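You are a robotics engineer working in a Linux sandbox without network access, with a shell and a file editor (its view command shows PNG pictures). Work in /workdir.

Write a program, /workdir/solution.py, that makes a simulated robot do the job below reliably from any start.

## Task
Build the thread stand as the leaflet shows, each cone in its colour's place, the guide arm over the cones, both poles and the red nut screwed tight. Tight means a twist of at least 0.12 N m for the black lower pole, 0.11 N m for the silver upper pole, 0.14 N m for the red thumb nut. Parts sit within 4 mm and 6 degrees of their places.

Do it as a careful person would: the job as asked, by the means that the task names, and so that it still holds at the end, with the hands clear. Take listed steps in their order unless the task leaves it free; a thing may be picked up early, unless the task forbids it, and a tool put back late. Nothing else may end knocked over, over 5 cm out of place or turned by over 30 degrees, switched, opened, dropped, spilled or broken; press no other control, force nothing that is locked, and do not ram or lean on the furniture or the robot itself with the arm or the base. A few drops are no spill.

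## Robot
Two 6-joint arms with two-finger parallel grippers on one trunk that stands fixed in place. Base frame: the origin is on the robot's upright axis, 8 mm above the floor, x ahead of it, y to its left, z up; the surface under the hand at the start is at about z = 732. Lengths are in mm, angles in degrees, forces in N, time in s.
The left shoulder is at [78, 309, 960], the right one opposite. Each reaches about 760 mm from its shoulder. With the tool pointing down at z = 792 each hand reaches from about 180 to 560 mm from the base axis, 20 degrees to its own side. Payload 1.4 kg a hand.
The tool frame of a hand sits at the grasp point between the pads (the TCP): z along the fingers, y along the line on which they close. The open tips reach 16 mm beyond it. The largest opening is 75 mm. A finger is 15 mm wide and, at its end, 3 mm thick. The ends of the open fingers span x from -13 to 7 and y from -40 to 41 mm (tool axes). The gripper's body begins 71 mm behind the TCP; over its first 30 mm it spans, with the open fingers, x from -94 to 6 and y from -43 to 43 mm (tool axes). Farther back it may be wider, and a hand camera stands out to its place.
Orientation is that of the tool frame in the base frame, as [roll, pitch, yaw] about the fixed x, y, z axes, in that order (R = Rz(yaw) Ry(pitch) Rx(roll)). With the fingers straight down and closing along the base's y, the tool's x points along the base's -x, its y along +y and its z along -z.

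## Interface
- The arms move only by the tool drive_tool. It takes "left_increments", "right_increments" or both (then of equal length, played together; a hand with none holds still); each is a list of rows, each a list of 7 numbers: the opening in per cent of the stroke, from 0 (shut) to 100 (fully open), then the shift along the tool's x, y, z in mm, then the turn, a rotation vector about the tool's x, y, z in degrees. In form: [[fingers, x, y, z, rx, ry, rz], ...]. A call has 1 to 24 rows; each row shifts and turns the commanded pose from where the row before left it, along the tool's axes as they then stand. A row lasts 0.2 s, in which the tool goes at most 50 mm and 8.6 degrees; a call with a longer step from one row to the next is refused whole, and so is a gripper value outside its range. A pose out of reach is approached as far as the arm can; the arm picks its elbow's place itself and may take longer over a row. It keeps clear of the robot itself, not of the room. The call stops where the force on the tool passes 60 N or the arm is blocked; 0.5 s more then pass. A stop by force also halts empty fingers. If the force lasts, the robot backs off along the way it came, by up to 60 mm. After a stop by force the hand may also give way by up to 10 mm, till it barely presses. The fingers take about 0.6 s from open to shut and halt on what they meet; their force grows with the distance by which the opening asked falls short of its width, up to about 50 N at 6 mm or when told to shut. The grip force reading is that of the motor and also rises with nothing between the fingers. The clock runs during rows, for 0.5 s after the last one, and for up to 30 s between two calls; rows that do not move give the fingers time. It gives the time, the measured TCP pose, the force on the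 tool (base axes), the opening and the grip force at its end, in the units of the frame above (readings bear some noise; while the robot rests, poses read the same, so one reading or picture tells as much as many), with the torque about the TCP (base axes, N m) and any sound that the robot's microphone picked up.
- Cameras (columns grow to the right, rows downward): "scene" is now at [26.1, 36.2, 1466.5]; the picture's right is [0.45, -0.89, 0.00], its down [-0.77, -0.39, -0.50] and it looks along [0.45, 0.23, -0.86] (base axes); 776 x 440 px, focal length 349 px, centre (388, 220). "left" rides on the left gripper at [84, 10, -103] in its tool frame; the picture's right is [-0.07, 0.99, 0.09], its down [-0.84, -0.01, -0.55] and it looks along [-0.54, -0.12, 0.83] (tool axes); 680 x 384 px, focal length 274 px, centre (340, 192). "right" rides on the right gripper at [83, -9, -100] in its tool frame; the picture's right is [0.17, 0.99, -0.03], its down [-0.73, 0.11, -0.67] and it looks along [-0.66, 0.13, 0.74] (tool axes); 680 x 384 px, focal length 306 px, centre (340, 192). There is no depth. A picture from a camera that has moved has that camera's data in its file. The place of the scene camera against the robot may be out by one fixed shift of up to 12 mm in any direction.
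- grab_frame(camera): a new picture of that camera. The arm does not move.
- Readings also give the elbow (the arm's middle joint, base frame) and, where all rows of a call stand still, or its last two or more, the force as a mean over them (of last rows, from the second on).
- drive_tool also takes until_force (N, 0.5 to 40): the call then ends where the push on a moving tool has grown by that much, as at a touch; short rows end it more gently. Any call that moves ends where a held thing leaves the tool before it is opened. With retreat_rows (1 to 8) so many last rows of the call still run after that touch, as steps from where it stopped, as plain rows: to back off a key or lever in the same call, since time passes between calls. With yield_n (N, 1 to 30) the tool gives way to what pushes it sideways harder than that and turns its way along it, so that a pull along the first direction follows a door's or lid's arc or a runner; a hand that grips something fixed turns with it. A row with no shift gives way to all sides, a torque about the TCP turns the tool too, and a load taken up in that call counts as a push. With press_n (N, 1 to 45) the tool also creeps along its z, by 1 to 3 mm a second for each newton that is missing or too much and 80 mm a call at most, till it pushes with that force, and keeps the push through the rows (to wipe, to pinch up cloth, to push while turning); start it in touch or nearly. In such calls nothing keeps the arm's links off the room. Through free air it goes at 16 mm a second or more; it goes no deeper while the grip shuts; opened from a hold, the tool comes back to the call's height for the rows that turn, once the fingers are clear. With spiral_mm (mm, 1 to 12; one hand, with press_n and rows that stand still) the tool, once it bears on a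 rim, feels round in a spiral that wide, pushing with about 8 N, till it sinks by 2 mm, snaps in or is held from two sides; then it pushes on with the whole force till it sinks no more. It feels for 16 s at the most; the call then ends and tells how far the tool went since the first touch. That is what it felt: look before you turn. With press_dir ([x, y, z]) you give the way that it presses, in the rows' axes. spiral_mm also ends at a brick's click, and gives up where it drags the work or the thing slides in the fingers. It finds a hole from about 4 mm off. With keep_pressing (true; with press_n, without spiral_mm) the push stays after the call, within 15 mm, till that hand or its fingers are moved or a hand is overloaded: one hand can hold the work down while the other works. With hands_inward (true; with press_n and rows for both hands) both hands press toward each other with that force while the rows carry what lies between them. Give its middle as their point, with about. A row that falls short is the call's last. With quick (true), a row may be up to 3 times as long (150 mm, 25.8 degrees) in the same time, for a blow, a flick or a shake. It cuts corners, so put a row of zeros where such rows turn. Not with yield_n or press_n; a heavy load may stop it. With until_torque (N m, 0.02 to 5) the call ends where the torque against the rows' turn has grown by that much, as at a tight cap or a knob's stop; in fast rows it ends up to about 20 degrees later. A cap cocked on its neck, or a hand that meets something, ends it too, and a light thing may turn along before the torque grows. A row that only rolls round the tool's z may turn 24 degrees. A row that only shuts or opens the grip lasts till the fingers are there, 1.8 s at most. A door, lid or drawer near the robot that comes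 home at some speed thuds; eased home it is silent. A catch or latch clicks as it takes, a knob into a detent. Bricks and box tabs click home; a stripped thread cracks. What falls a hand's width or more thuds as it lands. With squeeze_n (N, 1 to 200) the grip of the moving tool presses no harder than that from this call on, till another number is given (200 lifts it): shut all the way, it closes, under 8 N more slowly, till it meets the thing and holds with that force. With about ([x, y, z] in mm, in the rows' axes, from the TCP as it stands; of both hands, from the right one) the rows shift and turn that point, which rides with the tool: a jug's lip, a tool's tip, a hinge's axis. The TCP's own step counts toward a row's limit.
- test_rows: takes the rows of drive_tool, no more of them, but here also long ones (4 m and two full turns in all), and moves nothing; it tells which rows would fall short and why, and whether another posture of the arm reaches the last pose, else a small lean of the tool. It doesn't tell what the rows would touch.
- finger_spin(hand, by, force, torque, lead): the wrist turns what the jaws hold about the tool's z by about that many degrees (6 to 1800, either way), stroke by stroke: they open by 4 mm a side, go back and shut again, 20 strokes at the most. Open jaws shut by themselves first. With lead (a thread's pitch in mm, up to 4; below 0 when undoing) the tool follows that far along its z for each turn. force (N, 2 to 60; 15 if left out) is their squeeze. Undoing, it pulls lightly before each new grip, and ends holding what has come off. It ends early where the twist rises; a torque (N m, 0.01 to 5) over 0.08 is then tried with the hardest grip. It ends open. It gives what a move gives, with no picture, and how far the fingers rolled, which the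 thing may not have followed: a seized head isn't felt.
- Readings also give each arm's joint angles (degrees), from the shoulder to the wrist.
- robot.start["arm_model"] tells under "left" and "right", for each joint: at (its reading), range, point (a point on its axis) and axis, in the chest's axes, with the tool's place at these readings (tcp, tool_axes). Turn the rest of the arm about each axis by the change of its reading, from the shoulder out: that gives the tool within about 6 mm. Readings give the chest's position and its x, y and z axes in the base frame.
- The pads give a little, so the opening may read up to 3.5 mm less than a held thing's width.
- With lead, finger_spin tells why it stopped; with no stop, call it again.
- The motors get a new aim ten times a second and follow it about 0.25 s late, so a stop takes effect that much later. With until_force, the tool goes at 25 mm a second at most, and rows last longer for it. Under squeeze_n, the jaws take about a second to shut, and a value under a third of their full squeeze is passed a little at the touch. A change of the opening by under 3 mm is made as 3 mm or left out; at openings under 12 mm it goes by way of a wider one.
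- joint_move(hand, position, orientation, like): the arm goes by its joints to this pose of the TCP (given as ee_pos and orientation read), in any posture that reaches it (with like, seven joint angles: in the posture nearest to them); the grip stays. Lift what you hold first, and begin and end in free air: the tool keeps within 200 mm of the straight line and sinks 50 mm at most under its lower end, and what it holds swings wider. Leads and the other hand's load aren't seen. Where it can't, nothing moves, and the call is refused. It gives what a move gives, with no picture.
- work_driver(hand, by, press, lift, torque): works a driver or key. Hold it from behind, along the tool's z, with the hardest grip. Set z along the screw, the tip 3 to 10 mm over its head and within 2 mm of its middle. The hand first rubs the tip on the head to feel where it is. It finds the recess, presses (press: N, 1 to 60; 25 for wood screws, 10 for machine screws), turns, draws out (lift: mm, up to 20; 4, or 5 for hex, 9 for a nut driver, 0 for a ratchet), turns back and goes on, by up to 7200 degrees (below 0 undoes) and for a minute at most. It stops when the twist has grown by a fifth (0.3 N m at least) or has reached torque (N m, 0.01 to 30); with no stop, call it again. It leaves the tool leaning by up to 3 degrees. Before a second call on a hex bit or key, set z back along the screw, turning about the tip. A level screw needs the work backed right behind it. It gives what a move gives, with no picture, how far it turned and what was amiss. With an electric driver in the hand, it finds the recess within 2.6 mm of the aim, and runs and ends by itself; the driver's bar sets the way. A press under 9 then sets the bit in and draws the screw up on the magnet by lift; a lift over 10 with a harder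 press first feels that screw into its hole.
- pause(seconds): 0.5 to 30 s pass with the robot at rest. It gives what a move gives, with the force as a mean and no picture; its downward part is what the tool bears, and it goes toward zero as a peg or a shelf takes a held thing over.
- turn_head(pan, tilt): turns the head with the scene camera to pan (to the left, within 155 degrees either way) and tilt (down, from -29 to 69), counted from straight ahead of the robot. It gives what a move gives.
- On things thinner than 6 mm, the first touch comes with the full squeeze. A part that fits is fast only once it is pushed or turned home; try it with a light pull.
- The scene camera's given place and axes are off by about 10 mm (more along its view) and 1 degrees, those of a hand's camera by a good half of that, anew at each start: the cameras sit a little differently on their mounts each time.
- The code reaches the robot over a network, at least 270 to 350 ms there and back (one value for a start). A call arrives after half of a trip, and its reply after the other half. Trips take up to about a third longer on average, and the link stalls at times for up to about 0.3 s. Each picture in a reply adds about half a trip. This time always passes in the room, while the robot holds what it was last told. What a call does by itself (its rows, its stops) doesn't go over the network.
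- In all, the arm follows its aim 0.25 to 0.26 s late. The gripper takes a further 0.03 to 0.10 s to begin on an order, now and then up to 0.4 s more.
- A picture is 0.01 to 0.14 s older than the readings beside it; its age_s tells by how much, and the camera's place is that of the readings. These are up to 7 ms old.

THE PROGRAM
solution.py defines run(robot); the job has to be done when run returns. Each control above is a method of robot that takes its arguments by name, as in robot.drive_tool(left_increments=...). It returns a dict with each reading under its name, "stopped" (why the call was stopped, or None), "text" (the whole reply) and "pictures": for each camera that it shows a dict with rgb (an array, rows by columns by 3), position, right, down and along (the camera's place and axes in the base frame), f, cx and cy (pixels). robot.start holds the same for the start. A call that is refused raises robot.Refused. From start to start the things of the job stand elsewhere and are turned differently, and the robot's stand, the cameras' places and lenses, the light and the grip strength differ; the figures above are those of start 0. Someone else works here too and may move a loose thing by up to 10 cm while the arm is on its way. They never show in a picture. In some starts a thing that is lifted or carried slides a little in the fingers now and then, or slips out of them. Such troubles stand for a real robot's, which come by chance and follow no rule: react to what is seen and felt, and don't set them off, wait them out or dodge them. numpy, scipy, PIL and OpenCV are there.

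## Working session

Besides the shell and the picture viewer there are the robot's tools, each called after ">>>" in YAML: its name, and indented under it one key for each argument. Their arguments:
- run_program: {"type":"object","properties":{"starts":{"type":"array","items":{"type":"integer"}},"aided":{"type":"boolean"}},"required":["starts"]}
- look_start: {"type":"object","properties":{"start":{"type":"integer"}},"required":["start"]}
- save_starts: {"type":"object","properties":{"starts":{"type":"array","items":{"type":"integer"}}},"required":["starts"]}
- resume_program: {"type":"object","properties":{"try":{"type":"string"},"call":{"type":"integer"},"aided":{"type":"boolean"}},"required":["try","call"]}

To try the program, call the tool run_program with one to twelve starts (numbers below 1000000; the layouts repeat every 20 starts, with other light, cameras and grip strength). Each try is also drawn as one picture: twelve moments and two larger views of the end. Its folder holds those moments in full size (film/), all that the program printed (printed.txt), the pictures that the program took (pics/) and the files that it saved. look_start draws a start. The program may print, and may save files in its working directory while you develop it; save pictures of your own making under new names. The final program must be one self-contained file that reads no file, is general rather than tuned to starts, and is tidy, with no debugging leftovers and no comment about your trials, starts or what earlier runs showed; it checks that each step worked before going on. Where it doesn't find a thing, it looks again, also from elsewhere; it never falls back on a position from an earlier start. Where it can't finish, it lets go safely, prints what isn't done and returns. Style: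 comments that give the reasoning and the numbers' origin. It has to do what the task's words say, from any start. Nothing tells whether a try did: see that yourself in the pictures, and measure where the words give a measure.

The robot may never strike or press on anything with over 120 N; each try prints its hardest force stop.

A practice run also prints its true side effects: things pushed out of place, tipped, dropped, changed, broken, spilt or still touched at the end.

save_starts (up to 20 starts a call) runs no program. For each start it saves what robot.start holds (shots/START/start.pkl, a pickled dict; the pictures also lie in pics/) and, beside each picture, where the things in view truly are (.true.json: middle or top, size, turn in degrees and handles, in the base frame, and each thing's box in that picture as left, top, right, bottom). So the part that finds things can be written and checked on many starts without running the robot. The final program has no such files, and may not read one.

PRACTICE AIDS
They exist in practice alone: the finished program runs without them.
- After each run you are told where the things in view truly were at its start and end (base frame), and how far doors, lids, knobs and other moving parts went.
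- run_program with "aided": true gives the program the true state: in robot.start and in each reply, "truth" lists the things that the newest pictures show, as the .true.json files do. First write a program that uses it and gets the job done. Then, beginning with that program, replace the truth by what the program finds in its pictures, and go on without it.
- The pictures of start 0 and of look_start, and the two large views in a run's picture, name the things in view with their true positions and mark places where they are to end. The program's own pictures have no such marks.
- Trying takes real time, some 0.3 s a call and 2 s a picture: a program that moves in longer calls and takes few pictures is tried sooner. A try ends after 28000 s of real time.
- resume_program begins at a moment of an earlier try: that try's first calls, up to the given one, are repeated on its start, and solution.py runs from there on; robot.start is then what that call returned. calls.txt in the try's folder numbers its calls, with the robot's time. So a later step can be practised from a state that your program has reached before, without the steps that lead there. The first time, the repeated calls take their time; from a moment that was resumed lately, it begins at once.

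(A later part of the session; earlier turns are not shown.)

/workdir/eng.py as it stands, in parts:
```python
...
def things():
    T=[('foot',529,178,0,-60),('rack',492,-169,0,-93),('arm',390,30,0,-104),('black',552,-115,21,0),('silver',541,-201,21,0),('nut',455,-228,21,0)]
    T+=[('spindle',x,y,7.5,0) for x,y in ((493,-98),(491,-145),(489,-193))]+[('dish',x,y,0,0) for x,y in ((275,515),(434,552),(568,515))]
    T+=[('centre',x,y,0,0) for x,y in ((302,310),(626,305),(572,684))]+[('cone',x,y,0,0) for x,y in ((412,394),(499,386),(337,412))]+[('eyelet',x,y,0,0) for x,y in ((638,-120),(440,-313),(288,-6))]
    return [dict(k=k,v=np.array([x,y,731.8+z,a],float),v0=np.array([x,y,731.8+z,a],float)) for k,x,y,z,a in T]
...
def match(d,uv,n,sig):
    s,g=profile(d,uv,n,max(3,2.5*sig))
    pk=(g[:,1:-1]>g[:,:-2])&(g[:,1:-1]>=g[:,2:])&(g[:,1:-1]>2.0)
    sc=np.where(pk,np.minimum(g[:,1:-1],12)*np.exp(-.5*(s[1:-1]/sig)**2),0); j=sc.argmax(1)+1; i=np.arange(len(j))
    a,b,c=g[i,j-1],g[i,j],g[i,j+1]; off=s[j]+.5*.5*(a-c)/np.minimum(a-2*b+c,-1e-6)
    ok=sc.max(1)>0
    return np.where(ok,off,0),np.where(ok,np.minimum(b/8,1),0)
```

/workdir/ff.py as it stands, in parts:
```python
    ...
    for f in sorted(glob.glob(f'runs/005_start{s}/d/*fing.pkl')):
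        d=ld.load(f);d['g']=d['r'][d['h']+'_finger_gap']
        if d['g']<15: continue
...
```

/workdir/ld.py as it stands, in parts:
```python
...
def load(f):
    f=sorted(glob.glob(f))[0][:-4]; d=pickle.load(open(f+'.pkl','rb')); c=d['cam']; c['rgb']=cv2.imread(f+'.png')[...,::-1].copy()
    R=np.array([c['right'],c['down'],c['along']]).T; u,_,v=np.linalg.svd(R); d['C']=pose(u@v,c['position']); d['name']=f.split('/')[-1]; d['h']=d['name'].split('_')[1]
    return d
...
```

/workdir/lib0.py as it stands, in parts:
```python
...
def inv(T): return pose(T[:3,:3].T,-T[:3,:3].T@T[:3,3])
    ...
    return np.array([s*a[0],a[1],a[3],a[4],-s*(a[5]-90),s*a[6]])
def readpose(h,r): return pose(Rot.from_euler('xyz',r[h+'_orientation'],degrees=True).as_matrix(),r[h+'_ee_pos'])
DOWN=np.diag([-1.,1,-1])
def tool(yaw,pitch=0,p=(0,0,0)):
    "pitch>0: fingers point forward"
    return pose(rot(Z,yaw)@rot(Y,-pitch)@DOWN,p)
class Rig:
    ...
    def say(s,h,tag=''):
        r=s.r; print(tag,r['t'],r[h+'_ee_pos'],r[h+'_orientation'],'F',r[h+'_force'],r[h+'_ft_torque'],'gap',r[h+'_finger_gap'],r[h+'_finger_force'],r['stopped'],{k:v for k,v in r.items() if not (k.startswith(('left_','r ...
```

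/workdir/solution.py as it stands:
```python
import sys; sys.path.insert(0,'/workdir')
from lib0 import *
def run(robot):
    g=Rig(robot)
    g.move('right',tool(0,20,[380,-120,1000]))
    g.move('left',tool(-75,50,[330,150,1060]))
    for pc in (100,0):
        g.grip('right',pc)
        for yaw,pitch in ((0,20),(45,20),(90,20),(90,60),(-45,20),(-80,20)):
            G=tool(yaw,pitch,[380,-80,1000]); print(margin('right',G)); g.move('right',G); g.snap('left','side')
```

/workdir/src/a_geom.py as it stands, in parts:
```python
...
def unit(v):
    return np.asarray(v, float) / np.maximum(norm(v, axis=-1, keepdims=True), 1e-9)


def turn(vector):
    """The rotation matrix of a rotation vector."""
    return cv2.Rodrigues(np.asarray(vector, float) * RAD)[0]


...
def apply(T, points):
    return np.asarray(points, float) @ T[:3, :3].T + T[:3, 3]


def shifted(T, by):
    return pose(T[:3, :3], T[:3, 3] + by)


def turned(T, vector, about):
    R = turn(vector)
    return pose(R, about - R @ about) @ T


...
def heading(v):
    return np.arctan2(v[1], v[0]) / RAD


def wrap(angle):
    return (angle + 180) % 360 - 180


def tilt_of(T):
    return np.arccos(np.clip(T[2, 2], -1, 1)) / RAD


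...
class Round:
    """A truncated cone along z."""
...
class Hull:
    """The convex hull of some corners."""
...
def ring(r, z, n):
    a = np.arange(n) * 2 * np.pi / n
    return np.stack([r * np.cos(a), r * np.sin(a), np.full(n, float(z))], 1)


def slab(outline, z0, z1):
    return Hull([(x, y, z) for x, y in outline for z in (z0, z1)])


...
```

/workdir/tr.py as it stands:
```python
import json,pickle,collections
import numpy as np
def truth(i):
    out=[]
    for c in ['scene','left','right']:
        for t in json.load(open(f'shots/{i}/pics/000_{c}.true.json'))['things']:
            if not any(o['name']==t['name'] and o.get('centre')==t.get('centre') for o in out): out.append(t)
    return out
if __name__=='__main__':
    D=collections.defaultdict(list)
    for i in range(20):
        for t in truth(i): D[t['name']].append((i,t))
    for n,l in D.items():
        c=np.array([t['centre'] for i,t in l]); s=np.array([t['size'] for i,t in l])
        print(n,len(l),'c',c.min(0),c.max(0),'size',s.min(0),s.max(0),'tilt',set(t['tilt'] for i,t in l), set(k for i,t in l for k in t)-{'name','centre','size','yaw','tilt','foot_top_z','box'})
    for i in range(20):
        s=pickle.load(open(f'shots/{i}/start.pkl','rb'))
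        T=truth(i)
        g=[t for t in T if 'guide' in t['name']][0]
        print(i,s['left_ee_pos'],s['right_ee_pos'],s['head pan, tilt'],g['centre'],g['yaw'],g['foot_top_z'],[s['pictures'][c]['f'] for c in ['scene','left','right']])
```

View /workdir/v/a.png

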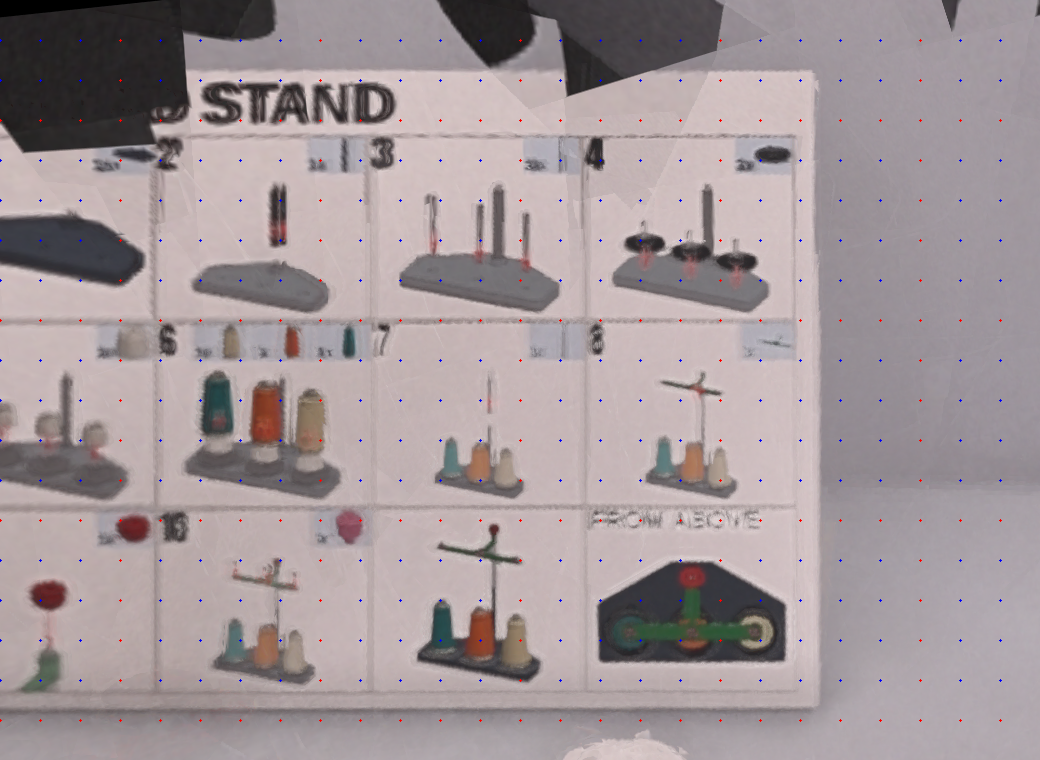

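```bash
cd /workdir; cat > src/b_shapes.py <<'E'


class Shape:
    """Solids, and the edges by which a camera knows them: the sides of round solids,
    circles (r, z, x, y) and straight lines. Faint circles help a fit but prove nothing."""

    def __init__(self, solids, sides=(), circles=(), lines=(), faint=(), step=5.0):
        self.solids, self.sides, self.lines = solids, sides, [np.array(line, float) for line in lines]
        self.circles = [(c, True) for c in circles] + [(c, False) for c in faint]
        self.cloud = np.vstack([s.cloud(step) for s in solids])
        self.low, self.high = self.cloud.min(0), self.cloud.max(0)
        self.middle = (self.low + self.high) / 2
        self.radius = norm(self.cloud - self.middle, axis=1).max()

    def distance(self, P):
        return np.min([s.distance(P) for s in self.solids], axis=0)

    def hides(self, P, eye, grow):
        hidden = np.zeros(len(P), bool)
        near = norm(np.cross(unit(P - eye), self.middle - eye), axis=1) < self.radius + grow + 1
        if near.any():
            hidden[near] = np.any([s.hides(P[near], eye, grow) for s in self.solids], axis=0)
        return hidden

    def edges(self, eye, step):
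        """Points on the edges as seen from eye, their tangents, and which must show."""
        lines, found = list(self.lines), []
        for s in self.sides:
            e = eye - s.at
            graze = (s.r0 + s.slope * (e[2] - s.z0)) / max(np.hypot(e[0], e[1]), 1e-6)
            if abs(graze) < 0.95:
                for a in np.arctan2(e[1], e[0]) + np.array([-1, 1]) * np.arccos(graze):
                    out = np.array([np.cos(a), np.sin(a), 0])
                    lines.append(s.at + [out * s.r0 + Z * s.z0, out * s.r1 + Z * s.z1])
        for a, b in lines:
            n = int(norm(b - a) / step) + 1
            found.append((a + np.outer((np.arange(n) + 0.5) / n, b - a), np.tile(unit(b - a), (n, 1)), [True] * n))
        for (r, z, *at), sure in self.circles:
            P = ring(r, z, max(10, int(2 * np.pi * r / step)))
            found.append((P + [*(at or (0, 0)), 0], np.cross(Z, P) / r, [sure] * len(P)))
        return [np.concatenate(column) for column in zip(*found)]


def rim(outline, heights, trim=4.0):
    """The straight edges of an outline at some heights, without their rounded corners."""
    lines = []
    for a, b in zip(np.array(outline, float), np.roll(outline, -1, axis=0)):
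        lines += [((*(a + trim * unit(b - a)), z), (*(b - trim * unit(b - a)), z)) for z in heights]
    return lines


def lathe(profile, sides, circles, faint=()):
    solids = [Round(*piece) for piece in profile]
    return Shape(solids, [solids[i] for i in sides], circles, faint=faint, step=4.0)


# ----------------------------------------------------------------------------
# The kit, measured by fitting these outlines to close pictures. A kit's size
# differs by some percent as a whole; that factor is estimated with the poses.
# Each part's origin is in the middle of its underside, z up.
# ----------------------------------------------------------------------------
FOOT_TOP, BOSS_TOP, STUD_TOP = 18.7, 28.4, 40.0
FOOT_HOLES = [(k * 84.2, -27.5) for k in (-1, 0, 1)]     # left to right, as the leaflet shows them
FOOT_STUD = (0.0, 45.9)
RACK_TOP, RACK_BLOCK_TOP = 20.9, 45.4
RACK_SPINDLES = [(x, -2.3, 7.5) for x in (-71.7, -23.9, 23.9)]
GUIDE_TOP, GUIDE_HUB_TOP = 4.4, 18.5
GUIDE_HOLES = [(k * 84.2, -36.8) for k in (-1, 0, 1)]
GUIDE_HUB = (0.0, 36.8)
LOWER_SHOULDER, LOWER_TOP = 119.0, 130.0
UPPER_SHOULDER, UPPER_TOP = 99.3, 128.0
SPINDLE_LENGTH = 104.5
LEAFLET_UP = np.array([0, np.sin(30 * RAD), np.cos(30 * RAD)])   # it leans back by 30 degrees


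def foot_shape():
    outline = [(-129.2, -68.9), (129.2, -68.9), (129.2, 10.6), (28.7, 67.9), (-28.7, 67.9), (-129.2, 10.6)]
    boss = Round(13.0, FOOT_TOP, 10.4, BOSS_TOP, *FOOT_STUD)
    stud = Round(3.3, BOSS_TOP, 3.3, STUD_TOP, *FOOT_STUD)
    return Shape([slab(outline, 0, FOOT_TOP), boss, stud], [stud], [(3.6, FOOT_TOP, *at) for at in FOOT_HOLES],
                 rim(outline, (0.3, FOOT_TOP)),
                 [(13.0, FOOT_TOP, *FOOT_STUD), (10.4, BOSS_TOP, *FOOT_STUD), (2.9, STUD_TOP, *FOOT_STUD)], step=7.0)


def rack_shape():
    board = [(-100.4, -98.0), (100.4, -98.0), (100.4, 98.0), (-100.4, 98.0)]
    block = [(-88.9, -15.7), (41.2, -15.7), (41.2, 11.2), (-88.9, 11.2)]
    return Shape([slab(board, 0, RACK_TOP), slab(block, RACK_TOP, RACK_BLOCK_TOP)], (),
                 [(4.3, RACK_TOP, x, -69.2) for x, _, _ in RACK_SPINDLES],
                 rim(board, (0, RACK_TOP)) + rim(block, (RACK_TOP, RACK_BLOCK_TOP))[:2], step=8.0)


def guide_shape():
    hub = Round(10.3, 0, 10.3, GUIDE_HUB_TOP, *GUIDE_HUB)
    outline = [(-7.5, 30), (-7.5, -26.2), (-97.6, -26.2), (-97.6, -47.4), (97.6, -47.4), (97.6, -26.2),
               (7.5, -26.2), (7.5, 30)]
    return Shape([box(-97.6, 97.6, -47.4, -26.2, 0, GUIDE_TOP), box(-7.5, 7.5, -28, 30, 0, GUIDE_TOP), hub], [hub],
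                 [(4.3, GUIDE_TOP, *at) for at in GUIDE_HOLES]
                 + [(r, z, *GUIDE_HUB) for r, z in ((10.3, GUIDE_HUB_TOP), (3.8, GUIDE_HUB_TOP), (10.3, 0.2))],
                 rim(outline, (0, GUIDE_TOP))[:-2], step=4.0)


def on_leaflet(points):
    """Points given across and up the sheet, in the leaflet's frame."""
    points = np.array(points, float)
    return points[:, :1] * X + points[:, 1:] * LEAFLET_UP


def leaflet_shape():
    sheet = on_leaflet([(-223.5, 6), (223.5, 6), (223.5, 324.5), (-223.5, 324.5)])
    plan = on_leaflet([(114, 29.5), (206.5, 29.5), (206.5, 58.5), (170, 79.5), (150, 79.5), (114, 58.5)])
    lines = [line for corners in (sheet, plan) for line in zip(corners, np.roll(corners, -1, axis=0))]
    return Shape([Hull([*sheet, (-223.5, 165, 0), (223.5, 165, 0)])], lines=lines, step=14.0)


CONE = lathe([(25.5, 0, 25.0, 9.6), (27.5, 9.6, 21.5, 93.2), (21.5, 93.2, 13.8, 98.0), (13.8, 98.0, 13.0, 104.8)],
             [1], [(27.5, 9.6), (21.5, 93.2), (10.4, 104.8)], [(13.8, 98.0), (13.0, 104.8)])
SHAPES = {
    "foot": foot_shape(), "rack": rack_shape(), "guide arm": guide_shape(), "leaflet": leaflet_shape(),
    "teal cone": CONE, "orange cone": CONE, "cream cone": CONE,
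    "dish": lathe([(37.0, 0, 37.0, 3.5), (10.1, 3.5, 10.1, 16.5)], [], [(37.0, 0), (37.0, 3.5)],
                  [(10.1, 16.5), (4.0, 16.5)]),
    "centre": lathe([(20.2, 0, 15.1, 28.4)], [0], [(15.1, 28.4), (3.8, 28.4)], [(20.2, 0)]),
    "eyelet": lathe([(3.8, 0, 3.8, 4.3), (6.9, 4.3, 6.9, 13.0)], [1], [(6.9, 4.3), (6.9, 13.0)],
                    [(3.8, 0), (2.5, 13.6), (2.5, -0.1)]),
    "nut": lathe([(8.0, 0, 8.0, 5.1), (14.5, 5.1, 14.5, 15.6)], [1], [(14.5, 5.1), (14.5, 15.6), (3.6, 15.6)]),
    "spindle": lathe([(3.7, 0, 3.7, SPINDLE_LENGTH)], [0], [], [(3.7, 0.6), (3.7, SPINDLE_LENGTH - 0.6)]),
    "lower pole": lathe([(8.25, 0, 8.25, LOWER_SHOULDER), (3.65, LOWER_SHOULDER, 3.65, LOWER_TOP)], [0, 1],
                        [(8.25, 0), (8.25, LOWER_SHOULDER)], [(3.65, LOWER_TOP - 0.6)]),
    "upper pole": lathe([(7.5, 0, 7.5, UPPER_SHOULDER), (3.65, UPPER_SHOULDER, 3.65, UPPER_TOP)], [0, 1],
                        [], [(7.5, 0), (7.5, UPPER_SHOULDER), (3.65, UPPER_TOP - 0.6)]),
}
CONES = ("teal cone", "orange cone", "cream cone")


def finger_shape(side):
    """A finger in tool axes, its pad at y = 0: a triangular plate, straight on the camera's
    side. Its outline was triangulated from pictures at different openings."""
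    cuts = [(15.0, -5.3, 2.8), (-12.2, -29.5, 7.7), (-44.8, -62.0, 21.5), (-57.0, -94.0, 23.0)]
    solids = [Hull([(x, side * y, z) for z, back, thick in pair for x in (back, 5.4) for y in (0, thick)])
              for pair in zip(cuts, cuts[1:])]
    line = np.array([(5.3, 21.5, -44.8), (5.3, 7.7, -12.2), (5.4, 2.75, 15.1), (5.1, 0.2, 14.7), (-5.3, 0.15, 14.8),
                     (-17.8, 0.2, 1.0), (-36.2, 1.4, -19.2)]) * [1, side, 1]
    return Shape(solids, lines=list(zip(line, line[1:])), step=9.0)


# The rest of the robot, from the task's figures and from pictures of it; a little generous.
FINGERS = {side: finger_shape(side) for side in (-1, 1)}
PALM = Shape([box(-95, 8, -50, 50, -82, -55), Round(31, -190, 31, -82, -44, 0), box(-20, 88, -12, 12, -122, -102)],
             step=14.0)
CAMERA_BOX = Shape([box(-17, 17, -15, 15, -26, -1)], step=10.0)      # in the camera's axes
WRIST = Shape([box(-105, -30, -33, 33, 20, 106), box(-45, 38, -42, 42, -38, 45)], step=22.0)
FOREARM = Shape([box(-98, 35, -45, 45, -40, 70), box(-95, -25, -36, 36, 70, 245)], step=25.0)
UPPER_ARM = Shape([Round(52, -40, 48, 264)], step=28.0)
TRUNK = Shape([box(-80, 160, -450, 450, 865, 895), Round(40, 895, 40, 1400, -45, 0)], step=18.0)
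FINGER_END = 15.5      # how far the tips reach beyond the TCP
STROKE = 75.0
E
cat > src/c_kin.py <<'E'


# ----------------------------------------------------------------------------
# The arms. Link lengths and joint ranges are those of robot.start["arm_model"];
# the angles are base, shoulder, elbow, wrist pitch, wrist yaw and roll.
# ----------------------------------------------------------------------------
HANDS = ("left", "right")
ROOTS = {"left": np.array([60.0, 300.0, 960.0]), "right": np.array([60.0, -300.0, 960.0])}
LINKS = np.array([(0, 0, 0), (20, 0, 0), (0, 0, 264), (-60, 0, 245), (0, 0, 74), (0, 0, 0)], float)
AXES = np.array([Z, Y, Y, Y, -X, Z])
TO_TCP = np.array([44.0, 0.0, 166.3])
# Some degrees inside the stops; the elbow is straight at 14 degrees and must stay bent.
JOINT_LOW = np.array([-110, -60, 24, -85, -75, -114.0])
JOINT_HIGH = np.array([110, 114, 168, 85, 75, 114.0])
# Rough masses (kg) and their places in each link; how much they bend the joints is estimated.
MASSES = [(0, (0, 0, 0)), (1.0, (0, 0, 132)), (0.8, (-30, 0, 122)), (0.45, (0, 0, 37)), (0.4, (0, 0, 0)),
          (0.7, (4, 0, 81))]
POINTING_DOWN = np.diag([-1.0, 1.0, -1.0])


def link_frames(hand, q):
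    """The frames of the six links, then of the tool."""
    R, p, frames = np.eye(3), ROOTS[hand], np.tile(np.eye(4), (7, 1, 1))
    for i in range(6):
        p = p + R @ LINKS[i]
        R = R @ turn(AXES[i] * q[i])
        frames[i, :3, :3], frames[i, :3, 3] = R, p
    frames[6, :3, :3], frames[6, :3, 3] = R, p + R @ TO_TCP
    return frames


def joints_for(hand, T):
    """The joint angles for a tool pose, elbow up, or None beyond the arm's length."""
    wrist = T[:3, 3] - T[:3, :3] @ TO_TCP - ROOTS[hand]
    base = heading(wrist)
    R = turn(-Z * base) @ T[:3, :3]
    yaw, lean = np.arcsin(np.clip(R[1, 2], -1, 1)) / RAD, np.arctan2(R[0, 2], R[2, 2]) % (2 * np.pi)
    out = np.hypot(wrist[0], wrist[1]) - LINKS[1, 0] - LINKS[4, 2] * np.sin(lean)
    up = wrist[2] - LINKS[4, 2] * np.cos(lean)
    upper, fore = LINKS[2, 2], norm(LINKS[3])
    cosine = (out * out + up * up - upper * upper - fore * fore) / (2 * upper * fore)
    if abs(cosine) > 1:
        return None
    bend = np.arccos(cosine)
    shoulder = (np.arctan2(out, up) - np.arctan2(fore * np.sin(bend), upper + fore * cosine)) / RAD
    elbow = (bend + np.arctan2(-LINKS[3, 0], LINKS[3, 2])) / RAD
    roll = heading(turn(X * yaw) @ turn(-Y * lean / RAD) @ R[:, 0])
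    return np.array([base, shoulder, elbow, lean / RAD - shoulder - elbow, yaw, roll])


def joint_room(q):
    """Degrees left to the nearest joint limit."""
    return -99.0 if q is None else min((q - JOINT_LOW).min(), (JOINT_HIGH - q).min())


def joint_axes(frames):
    return np.einsum("ijk,ik->ij", frames[:6, :3, :3], AXES)


def gravity_torques(frames):
    """N m on each joint from the links beyond it."""
    weights = np.array([m * 9.81e-3 for m, _ in MASSES])
    places = np.array([apply(T, at) for T, (_, at) in zip(frames, MASSES)])
    beyond = np.triu(np.ones((6, 6))) * weights
    lever = beyond @ places - beyond.sum(1)[:, None] * frames[:6, :3, 3]
    axes = joint_axes(frames)
    return lever[:, 0] * axes[:, 1] - lever[:, 1] * axes[:, 0]


def tool_turn(yaw, pitch):
    """Fingers closing level and leaning by pitch from straight down, toward the heading yaw."""
    return turn(Z * yaw) @ turn(-Y * pitch) @ POINTING_DOWN


def turn_twists(axes, points):
    """Columns (v, w): a point p moves by v + w x p for a degree about each axis."""
    return np.hstack([np.cross(points, axes), axes]).T * RAD


def free_twists(R, point):
    """The same for a mm along and a degree about each of the axes R at a point."""
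    return np.hstack([np.vstack([R, np.zeros((3, 3))]), turn_twists(R.T, np.tile(point, (3, 1)))])


def nudged(T, step):
    return pose(turn(step[3:]) @ T[:3, :3], T[:3, 3] + step[:3])


def camera_pose(picture):
    u, _, v = np.linalg.svd(np.array([picture["right"], picture["down"], picture["along"]]).T)
    return pose(u @ v, picture["position"])


def read_pose(reply, hand):
    R = Rotation.from_euler("xyz", reply[hand + "_orientation"], degrees=True).as_matrix()
    return pose(R, reply[hand + "_ee_pos"])


# ----------------------------------------------------------------------------
# What is known. One Kalman filter holds the errors of both arms and of the three
# cameras, the table's height, the kit's size and the pose of every thing, so each
# picture improves all of them. Frames give their pose and how it moves with the state.
# ----------------------------------------------------------------------------
class Belief:
    SIZE = 270

    def __init__(self):
        self.x, self.P = np.zeros(self.SIZE), np.zeros((self.SIZE, self.SIZE))
        self.free = list(range(self.SIZE))

    def add(self, mean, spread):
        index = np.array([self.free.pop(0) for _ in spread])
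        self.reset(index, mean, spread)
        return index

    def reset(self, index, mean, spread):
        self.x[index], self.P[index, :], self.P[:, index] = mean, 0, 0
        self.loosen(index, spread)

    def loosen(self, index, spread):
        """Add doubt: standard deviations, or a matrix whose columns are independent errors."""
        spread = np.diag(spread) if np.ndim(spread) == 1 else np.asarray(spread)
        self.P[np.ix_(index, index)] += spread @ spread.T

    def twists(self, *blocks):
        V = np.zeros((6, self.SIZE))
        for index, columns in blocks:
            V[:, index] = columns
        return V


class Table:
    def __init__(self, belief):
        self.belief = belief
        self.index = belief.add([738.0], [8.0])     # "about 732", and the stand differs by a centimetre

    def pose(self):
        return pose(p=Z * self.belief.x[self.index])

    def twists(self):
        return self.belief.twists((self.index, np.eye(6)[:, 2:3]))


class Head:
    def __init__(self, belief):
        self.belief, self.read = belief, np.eye(4)
        self.index = belief.add(0, [5.0] * 3)       # the task's fixed shift of up to 12 mm

    def pose(self):
        return shifted(self.read, self.belief.x[self.index])

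    def twists(self):
        return self.belief.twists((self.index, np.eye(6)[:, :3]))


class Arm:
    """True tool pose = mounting error, then the joints as read + offsets + sag + play."""
    PLAY = np.array([0.09, 0.03, 0.04, 0.06, 0.09, 0.12])      # degrees that the model leaves unexplained

    def __init__(self, belief, hand, reply):
        self.belief, self.hand, self.root = belief, hand, ROOTS[hand]
        self.mounting = belief.add(0, [10, 10, 8, 0.7, 0.9, 0.7])
        self.offsets = belief.add(0, [0.5, 0.8, 1.0, 3.0, 3.0, 2.0])
        self.sag = belief.add([0, 0.045, 0.03, 0.4, 1.4, 0], [0, 0.03, 0.05, 0.25, 0.5, 0])      # degrees per N m
        self.play = belief.add(0, self.PLAY)
        self.q = joints_for(hand, read_pose(reply, hand))
        self.gap = reply[hand + "_finger_gap"]

    def moved_to(self, read):
        """Take a new reading. A joint that has turned may rest elsewhere in its play."""
        q = joints_for(self.hand, read)
        if q is not None:
            keep = np.exp(-np.maximum(np.abs(q - self.q) - 0.05, 0) / 4)
            b = self.belief
            b.x[self.play] *= keep
            b.P[self.play, :] *= keep[:, None]
            b.P[:, self.play] *= keep
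            b.loosen(self.play, self.PLAY * np.sqrt(1 - keep ** 2))
            self.q = q

    def base(self):
        step = self.belief.x[self.mounting]
        return shifted(turned(np.eye(4), step[3:], self.root), step[:3])

    def errors(self, q):
        x = self.belief.x
        return x[self.offsets] + x[self.play] + x[self.sag] * gravity_torques(link_frames(self.hand, q))

    def frames(self, q=None):
        q = self.q if q is None else q
        return self.base() @ link_frames(self.hand, q + self.errors(q))

    def pose(self, q=None):
        return self.frames(q)[6]

    def solve(self, T):
        """The readings at which the tool is truly at T, or None."""
        q = joints_for(self.hand, inv(self.base()) @ T)
        return None if q is None else q - self.errors(q - self.belief.x[self.offsets])

    def twists(self):
        frames = self.frames()
        joints = turn_twists(joint_axes(frames), frames[:6, :3, 3])
        return self.belief.twists((self.mounting, free_twists(np.eye(3), frames[0, :3, 3])), (self.offsets, joints),
                                  (self.play, joints), (self.sag, joints * gravity_torques(frames)))


class Frame:
    """A frame that rides on another at an uncertain place."""

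    def __init__(self, parent, local, spread):
        self.belief, self.parent, self.local = parent.belief, parent, local
        self.index = self.belief.add(0, spread)

    def relative(self):
        return nudged(self.local, self.belief.x[self.index])

    def pose(self):
        return self.parent.pose() @ self.relative()

    def twists(self):
        V, T = self.parent.twists(), self.parent.pose()
        V[:, self.index] = free_twists(T[:3, :3], (T @ self.relative())[:3, 3])
        return V


class Thing(Frame):
    """A part of the kit: on the table, on another part or in a hand."""

    def __init__(self, kind, size, parent, local, spread):
        super().__init__(parent, local, spread)
        self.kind, self.shape, self.size = kind, SHAPES[kind], size
        self.match = None       # share of its edges found in the last picture; None if out of sight
        self.built = False

    def scale(self):
        return self.belief.x[self.size][0]

    def relative(self):
        T = super().relative()
        if isinstance(self.parent, Thing):
            T[:3, 3] *= self.scale()
        return T

    def root(self):
        return self.parent.root() if isinstance(self.parent, Thing) else self

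    def point(self, local):
        return apply(self.pose(), np.multiply(local, self.scale()))

    def put(self, parent, local, spread):
        self.parent, self.local = parent, local
        self.belief.reset(self.index, 0, spread)

    def loosen(self, spread):
        self.belief.loosen(self.index, spread)

    def spread(self):
        return np.sqrt(np.maximum(self.belief.P[self.index, self.index], 0))


class Finger:
    """Rides on the tool; its outline in a picture shows where the camera sits on the hand."""
    size, kind = None, "finger"

    def __init__(self, arm, side):
        self.arm, self.side, self.shape, self.twists = arm, side, FINGERS[side], arm.twists

    def pose(self):
        return self.arm.pose() @ pose(p=Y * self.side * self.arm.gap / 2)

    def scale(self):
        return 1.0


def lying(shift, spin=0.0, height=0.1, tilt=0.0):
    """Standard deviations for a thing that rests on a level face."""
    return [shift, shift, height, tilt, tilt, spin]
E
cat > src/d_world.py <<'E'


# ----------------------------------------------------------------------------
# Pictures.
# ----------------------------------------------------------------------------
class View:
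    """One picture, with the camera frame that took it."""

    def __init__(self, picture, camera):
        self.camera, self.f = camera, float(picture["f"])
        self.centre = np.array([picture["cx"], picture["cy"]]) - 0.5       # pixel centres lie on whole numbers
        self.rgb = np.asarray(picture["rgb"], np.float32)
        self.smooth = cv2.GaussianBlur(self.rgb, (0, 0), 0.6)
        self.size = np.array(self.rgb.shape[1::-1])
        # An edge must stand out from the camera's grain, which most neighbours differ by.
        self.grain = max(1.0, float(np.median(norm(self.smooth[::3, 2::3] - self.smooth[::3, :-2:3], axis=2))))
        self.maps = self.tones = None

    def project(self, P, C=None):
        C = self.camera.pose() if C is None else C
        local = (P - C[:3, 3]) @ C[:3, :3]
        return local[..., :2] / np.maximum(local[..., 2:], 1.0) * self.f + self.centre

    def inside(self, uv, border=4):
        return ((uv > border) & (uv < self.size - 1 - border)).all(-1)

    def on_plane(self, uv, z):
        """Where the rays through these pixels meet a level plane."""
        C = self.camera.pose()
        flat = (np.asarray(uv, float) - self.centre) / self.f
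        ray = np.concatenate([flat, np.ones_like(flat[..., :1])], -1) @ C[:3, :3].T
        return C[:3, 3] + ray * (z - C[2, 3]) / np.minimum(ray[..., 2:], -1e-3)

    def edge_maps(self):
        """For eight directions, how clearly an edge crosses each pixel that way (0 to 1)."""
        if self.maps is None:
            soft = cv2.GaussianBlur(self.rgb, (0, 0), 1.0)
            gx, gy = cv2.Sobel(soft, -1, 1, 0, scale=1 / 8), cv2.Sobel(soft, -1, 0, 1, scale=1 / 8)
            xx, xy, yy = (np.einsum("ijk,ijk->ij", a, b) for a, b in ((gx, gx), (gx, gy), (gy, gy)))
            power = xx + yy + 1e-6
            strength = np.sqrt(power) / (np.sqrt(power) + 2 * self.grain) * power / (power + 0.3 * self.grain ** 2)
            c, s = (xx - yy) / power, 2 * xy / power
            self.maps = np.array([cv2.GaussianBlur(strength * np.maximum(c * np.cos(a) + s * np.sin(a), 0) ** 2,
                                                   (0, 0), 0.8) for a in np.arange(8, dtype=np.float32) * np.pi / 4])
        return self.maps

    def nearest_edges(self, uv, normals, reach):
        """For each point, how far along its normal the likeliest edge is, and a weight for it."""
        along = np.arange(-2.5 * reach - 2, 2.5 * reach + 2.01, 0.5)
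        line = uv[:, None] + along[:, None] * normals[:, None]
        beside = normals[:, None, ::-1] * [1, -1]
        profile = np.mean([cv2.remap(self.smooth, (line + k * beside).astype(np.float32), None, cv2.INTER_LINEAR,
                                     borderMode=cv2.BORDER_REPLICATE) for k in (-1, 0, 1)], axis=0)
        slope = norm(profile[:, 4:] - profile[:, :-4], axis=2) / self.grain
        left, mid, right, along = slope[:, :-2], slope[:, 1:-1], slope[:, 2:], along[3:-3]
        merit = (mid > left) * (mid >= right) * (mid > 1.8) * np.minimum(mid, 12) * np.exp(-0.5 * (along / reach) ** 2)
        best = np.arange(len(uv)), merit.argmax(1)
        left, mid, right, found = left[best], mid[best], right[best], merit[best] > 0
        offset = along[best[1]] + 0.25 * (left - right) / np.minimum(left - 2 * mid + right, -1e-6)
        return np.where(found, offset, 0), np.where(found, np.minimum(mid / 7, 1), 0)


class Outline:
    """The visible edge points of a body in one picture, in the body's frame."""

    def __init__(self, body, view, points, tangents, sure):
        self.body, self.view, self.points, self.tangents, self.sure = body, view, points, tangents, sure

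    def predict(self, C, camera_twists):
        """Pixels, normals, and how the pixels move with the state (n x 2 x state)."""
        body, view = self.body, self.view
        T = body.pose()
        P = apply(T, self.points * body.scale())
        uv = view.project(P, C)
        normals = unit(view.project(P + 0.1 * self.tangents @ T[:3, :3].T, C) - uv)[:, ::-1] * [1, -1]
        depth = np.maximum((P - C[:3, 3]) @ C[:3, 2], 1.0)
        per_mm = (view.f * C[:3, :2].T - (uv - view.centre)[:, :, None] * C[:3, 2]) / depth[:, None, None]
        J = np.concatenate([per_mm, np.cross(P[:, None], per_mm)], 2).reshape(-1, 6) @ (body.twists() - camera_twists)
        J = J.reshape(len(P), 2, -1)
        if body.size is not None:
            J[:, :, body.size[0]] = np.einsum("nij,nj->ni", per_mm, P - body.root().pose()[:3, 3])
        return uv, normals, J


class World:
    """The belief, the bodies that it is about, and the fitting of pictures to them."""
    FOUND = 0.55        # a fit in the right place finds 0.7 to 1 of its edges, one in clutter about 0.3

    def __init__(self, start):
        self.belief = belief = Belief()
        self.table, self.head = Table(belief), Head(belief)
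        self.size = belief.add([1.0], [0.025])
        self.leaflet_size = belief.add([1.0], [0.02])
        self.arms = {hand: Arm(belief, hand, start) for hand in HANDS}
        # The spreads of the cameras' places are the task's figures.
        self.cameras = {"scene": Frame(self.head, np.eye(4), [7, 7, 11, 0.8, 0.8, 0.8])}
        for hand, arm in self.arms.items():
            mount = inv(read_pose(start, hand)) @ camera_pose(start["pictures"][hand])
            self.cameras[hand] = Frame(arm, mount, [4, 4, 4, 0.4, 0.4, 0.4])
        self.things = []

    def table_z(self):
        return self.table.pose()[2, 3]

    def add(self, kind, parent, local, spread):
        self.things.append(Thing(kind, self.leaflet_size if kind == "leaflet" else self.size, parent, local, spread))
        return self.things[-1]

    def forget(self, thing):
        for rider in [t for t in self.things if t.parent is thing]:
            self.forget(rider)
        self.things.remove(thing)
        self.belief.reset(thing.index, 0, np.zeros(6))
        self.belief.free += list(thing.index)

    def all(self, kind):
        return [t for t in self.things if t.kind == kind]

    def one(self, kind):
        return next(iter(self.all(kind)), None)

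    def held(self, hand):
        return next((t for t in self.things if t.parent is self.arms[hand]), None)

    def hand_bodies(self, hand, T, gap):
        """(shape, pose, scale) of the fingers, the palm and the camera with the tool at T."""
        bodies = [(shape, T @ pose(p=Y * side * gap / 2), 1.0) for side, shape in FINGERS.items()]
        return bodies + [(PALM, T, 1.0), (CAMERA_BOX, T @ self.cameras[hand].relative(), 1.0)]

    def arm_bodies(self, hand, q=None, gap=None):
        arm = self.arms[hand]
        frames = arm.frames(q)
        return (self.hand_bodies(hand, frames[6], arm.gap if gap is None else gap)
                + [(WRIST, frames[3], 1.0), (FOREARM, frames[2], 1.0), (UPPER_ARM, frames[1], 1.0)])

    def robot_bodies(self):
        return self.arm_bodies("left") + self.arm_bodies("right") + [(TRUNK, np.eye(4), 1.0)]

    def view(self, name, picture):
        read = camera_pose(picture)
        if name == "scene":
            self.head.read = read
        else:
            self.arms[name].moved_to(read @ inv(self.cameras[name].local))
        return View(picture, self.cameras[name])

    def blockers(self):
        """All that can hide an edge: (shape, inverse pose, scale, thing or None)."""
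        return ([(t.shape, inv(t.pose()), t.scale(), t) for t in self.things]
                + [(shape, inv(T), 1.0, None) for shape, T, _ in self.robot_bodies()])

    def visible(self, P, eye, blockers, owner=None):
        """Which points the eye sees. Other bodies are grown, since their edges confuse too."""
        seen = np.ones(len(P), bool)
        middle = P.mean(0)
        width, way = norm(P - middle, axis=1).max(), unit(middle - eye)
        for shape, into, scale, thing in blockers:
            local_eye = apply(into, eye) / scale
            to_middle = shape.middle - local_eye
            if norm(to_middle) ** 2 - (to_middle @ into[:3, :3] @ way) ** 2 < (shape.radius + 2 * width + 5) ** 2:
                grow = -0.15 if thing is not None and (thing is owner or thing.kind in CARRIERS) else 1.0
                seen &= ~shape.hides(apply(into, P) / scale, local_eye, grow)
        return seen

    def outline(self, view, body, blockers):
        """The body's visible edges, or None if too little of it shows."""
        C, T, scale = view.camera.pose(), body.pose(), body.scale()
        eye = apply(inv(T), C[:3, 3]) / scale
        step = max(3.5 * norm(eye - body.shape.middle) / view.f, body.shape.radius / 22)
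        points, tangents, sure = body.shape.edges(eye, step)
        P = apply(T, points * scale)
        seen = view.inside(view.project(P, C)) & ((P - C[:3, 3]) @ C[:3, 2] > 30)
        if seen.any():
            seen[seen] = self.visible(P[seen], C[:3, 3], blockers, body)
        return Outline(body, view, points[seen], tangents[seen], sure[seen]) if (seen & sure).sum() >= 8 else None

    def predict(self, view, outlines):
        C, V = view.camera.pose(), view.camera.twists()
        return [outline.predict(C, V) for outline in outlines]

    def search(self, view, outlines, ignore=None):
        """Move the state to where the outlines lie best on edges, within its doubt."""
        belief = self.belief
        uv, normals, J = (np.concatenate(column) for column in zip(*self.predict(view, outlines)))
        sure = np.flatnonzero(np.concatenate([outline.sure for outline in outlines]))
        some = sure[np.linspace(0, len(sure) - 1, min(len(sure), 160)).astype(int)]
        uv, normals, J = uv[some], normals[some], J[some].reshape(2 * len(some), -1)
        # The few ways in which the doubt can shift the picture, and by how many pixels each.
        JP = J @ belief.P
        power, modes = np.linalg.eigh(JP @ J.T)
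        keep = np.flatnonzero(power > 0.6 ** 2 * len(uv))[::-1][:6]
        if not len(keep):
            return
        power, modes = power[keep], modes[:, keep]
        pixels = np.sqrt(power / len(uv))
        maps = view.edge_maps() if ignore is None else view.edge_maps() * ~ignore
        way = np.round(np.arctan2(normals[:, 1], normals[:, 0]) / np.pi * 8).astype(int) % 8

        def merit(tries):
            at = np.clip(np.round(uv + ((tries * np.sqrt(power)) @ modes.T).reshape(len(tries), -1, 2)),
                         0, view.size - 1).astype(int)
            return maps[way, at[..., 1], at[..., 0]].mean(1) - 0.004 * (tries ** 2).sum(1)

        step = 1.5
        while np.prod(2 * np.floor(3.2 * pixels / step) + 1) > 12000:
            step *= 1.1
        tries = np.array(list(itertools.product(*[np.arange(-n, n + 1) * step / p
                                                  for p, n in zip(pixels, np.floor(3.2 * pixels / step))])))
        best = tries[np.argsort(-merit(tries))[:12]]
        random = np.random.default_rng(0)
        for width in step * 0.6 ** np.arange(1, 6):
            near = best[:, None] + random.normal(size=(len(best), 50, len(keep))) * np.minimum(width / pixels, 1)
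            near[:, 0] = best
            merits = merit(near.reshape(-1, len(keep))).reshape(len(best), -1)
            best = near[np.arange(len(best)), merits.argmax(1)]
        belief.x += JP.T @ modes @ (best[merits.max(1).argmax()] / np.sqrt(power))

    def refine(self, view, outlines, prior):
        """Iterated Kalman update from the state prior. Returns the covariance that goes with
        the new state and the share of each outline that lies on edges."""
        belief = self.belief
        for reach in (2.5, 1.8, 1.3, 1.0, 0.8):
            rows, misfits, shares = [], [], []
            for outline, (uv, normals, J) in zip(outlines, self.predict(view, outlines)):
                offset, weight = view.nearest_edges(uv, normals, reach)
                shares.append(np.mean(((np.abs(offset) < 1.1) & (weight > 0))[outline.sure]))
                weight = np.sqrt(weight * min(1, 80 / len(uv))) / (1 + (1.5 * offset / reach) ** 2) / (0.5 * reach)
                # Edge errors aren't independent: the model is good to 0.2 mm, so a whole
                # outline may be shifted or swollen by that much. Take that part out.
                distance = norm(apply(outline.body.pose(), outline.points.mean(0)) - view.camera.pose()[:3, 3])
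                common = np.c_[normals, np.sign(((uv - uv.mean(0)) * normals).sum(1))]
                u, s, _ = np.linalg.svd(common * weight[:, None] * np.hypot(0.15, 0.15 * view.f / distance), False)
                block = np.c_[np.einsum("ni,nij->nj", normals, J), offset] * weight[:, None]
                block -= u @ ((1 - 1 / np.sqrt(1 + s * s))[:, None] * (u.T @ block))
                rows.append(block[:, :-1])
                misfits.append(block[:, -1])
            H, misfit = np.vstack(rows), np.concatenate(misfits)
            used = np.flatnonzero(H.any(0) & (belief.P.diagonal() > 0))
            H, P = H[:, used], belief.P[used]
            information = H.T @ H
            gain = np.linalg.solve(np.eye(len(used)) + P[:, used] @ information, P).T
            belief.x = prior + gain @ H.T @ (misfit + H @ (belief.x - prior)[used])
        P = belief.P - gain @ information @ P
        return (P + P.T) / 2, shares

    def fit(self, view, bodies, blockers, accept=None, ignore=None):
        """Fit bodies to a picture together, and keep what is learnt from those that match."""
        belief, prior = self.belief, self.belief.x.copy()
        outlines = [o for o in (self.outline(view, body, blockers) for body in bodies) if o]
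        if not outlines:
            return []
        self.search(view, outlines, ignore)
        while outlines:
            P, shares = self.refine(view, outlines, prior)
            for outline, share in zip(outlines, shares):
                outline.body.match = share
            good = [o for o in outlines if o.body.match >= self.FOUND and (accept is None or accept(o.body))]
            if len(good) == len(outlines):
                belief.P = P
                return [o.body for o in good]
            if sum(len(o.points) for o in good) < 0.4 * sum(len(o.points) for o in outlines):
                break
            outlines = good
        belief.x = prior
        return []

    def fit_fingers(self, view, hand):
        return len(self.fit(view, [Finger(self.arms[hand], side) for side in FINGERS], [])) == 2

    def track(self, view):
        """Fit a picture to the known things: the well known ones together, which fixes the
        camera, then each doubtful one by itself. Returns those that were found."""
        belief, eye = self.belief, view.camera.pose()[:3, 3]

        def doubt(thing):
            spread = thing.spread()
            own = norm(spread[:3]) + norm(spread[3:]) * RAD * thing.shape.radius
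            return own + (doubt(thing.parent) if isinstance(thing.parent, Thing) else 0)

        for thing in self.things:
            thing.match = None
            if thing.parent is self.table:
                thing.loosen(lying(0.04, 0.01 * (thing.kind in CARRIERS), 0))
        steady = [t for t in self.things if doubt(t) * view.f < 2.0 * norm(t.pose()[:3, 3] - eye)
                  and t.kind != "leaflet"]
        found = self.fit(view, steady, self.blockers())
        for thing in sorted(self.things, key=lambda t: -t.shape.radius):
            if thing not in steady and thing.kind != "leaflet":
                found += self.fit(view, [thing], self.blockers(), lambda t: has_colour(self, view, t))
        for thing in self.things:
            thing.local = nudged(thing.local, belief.x[thing.index])
            belief.x[thing.index] = 0
        return found
E
cat > src/e_find.py <<'E'


# ----------------------------------------------------------------------------
# Finding things by colour. Colours are taken against the grey table in the same
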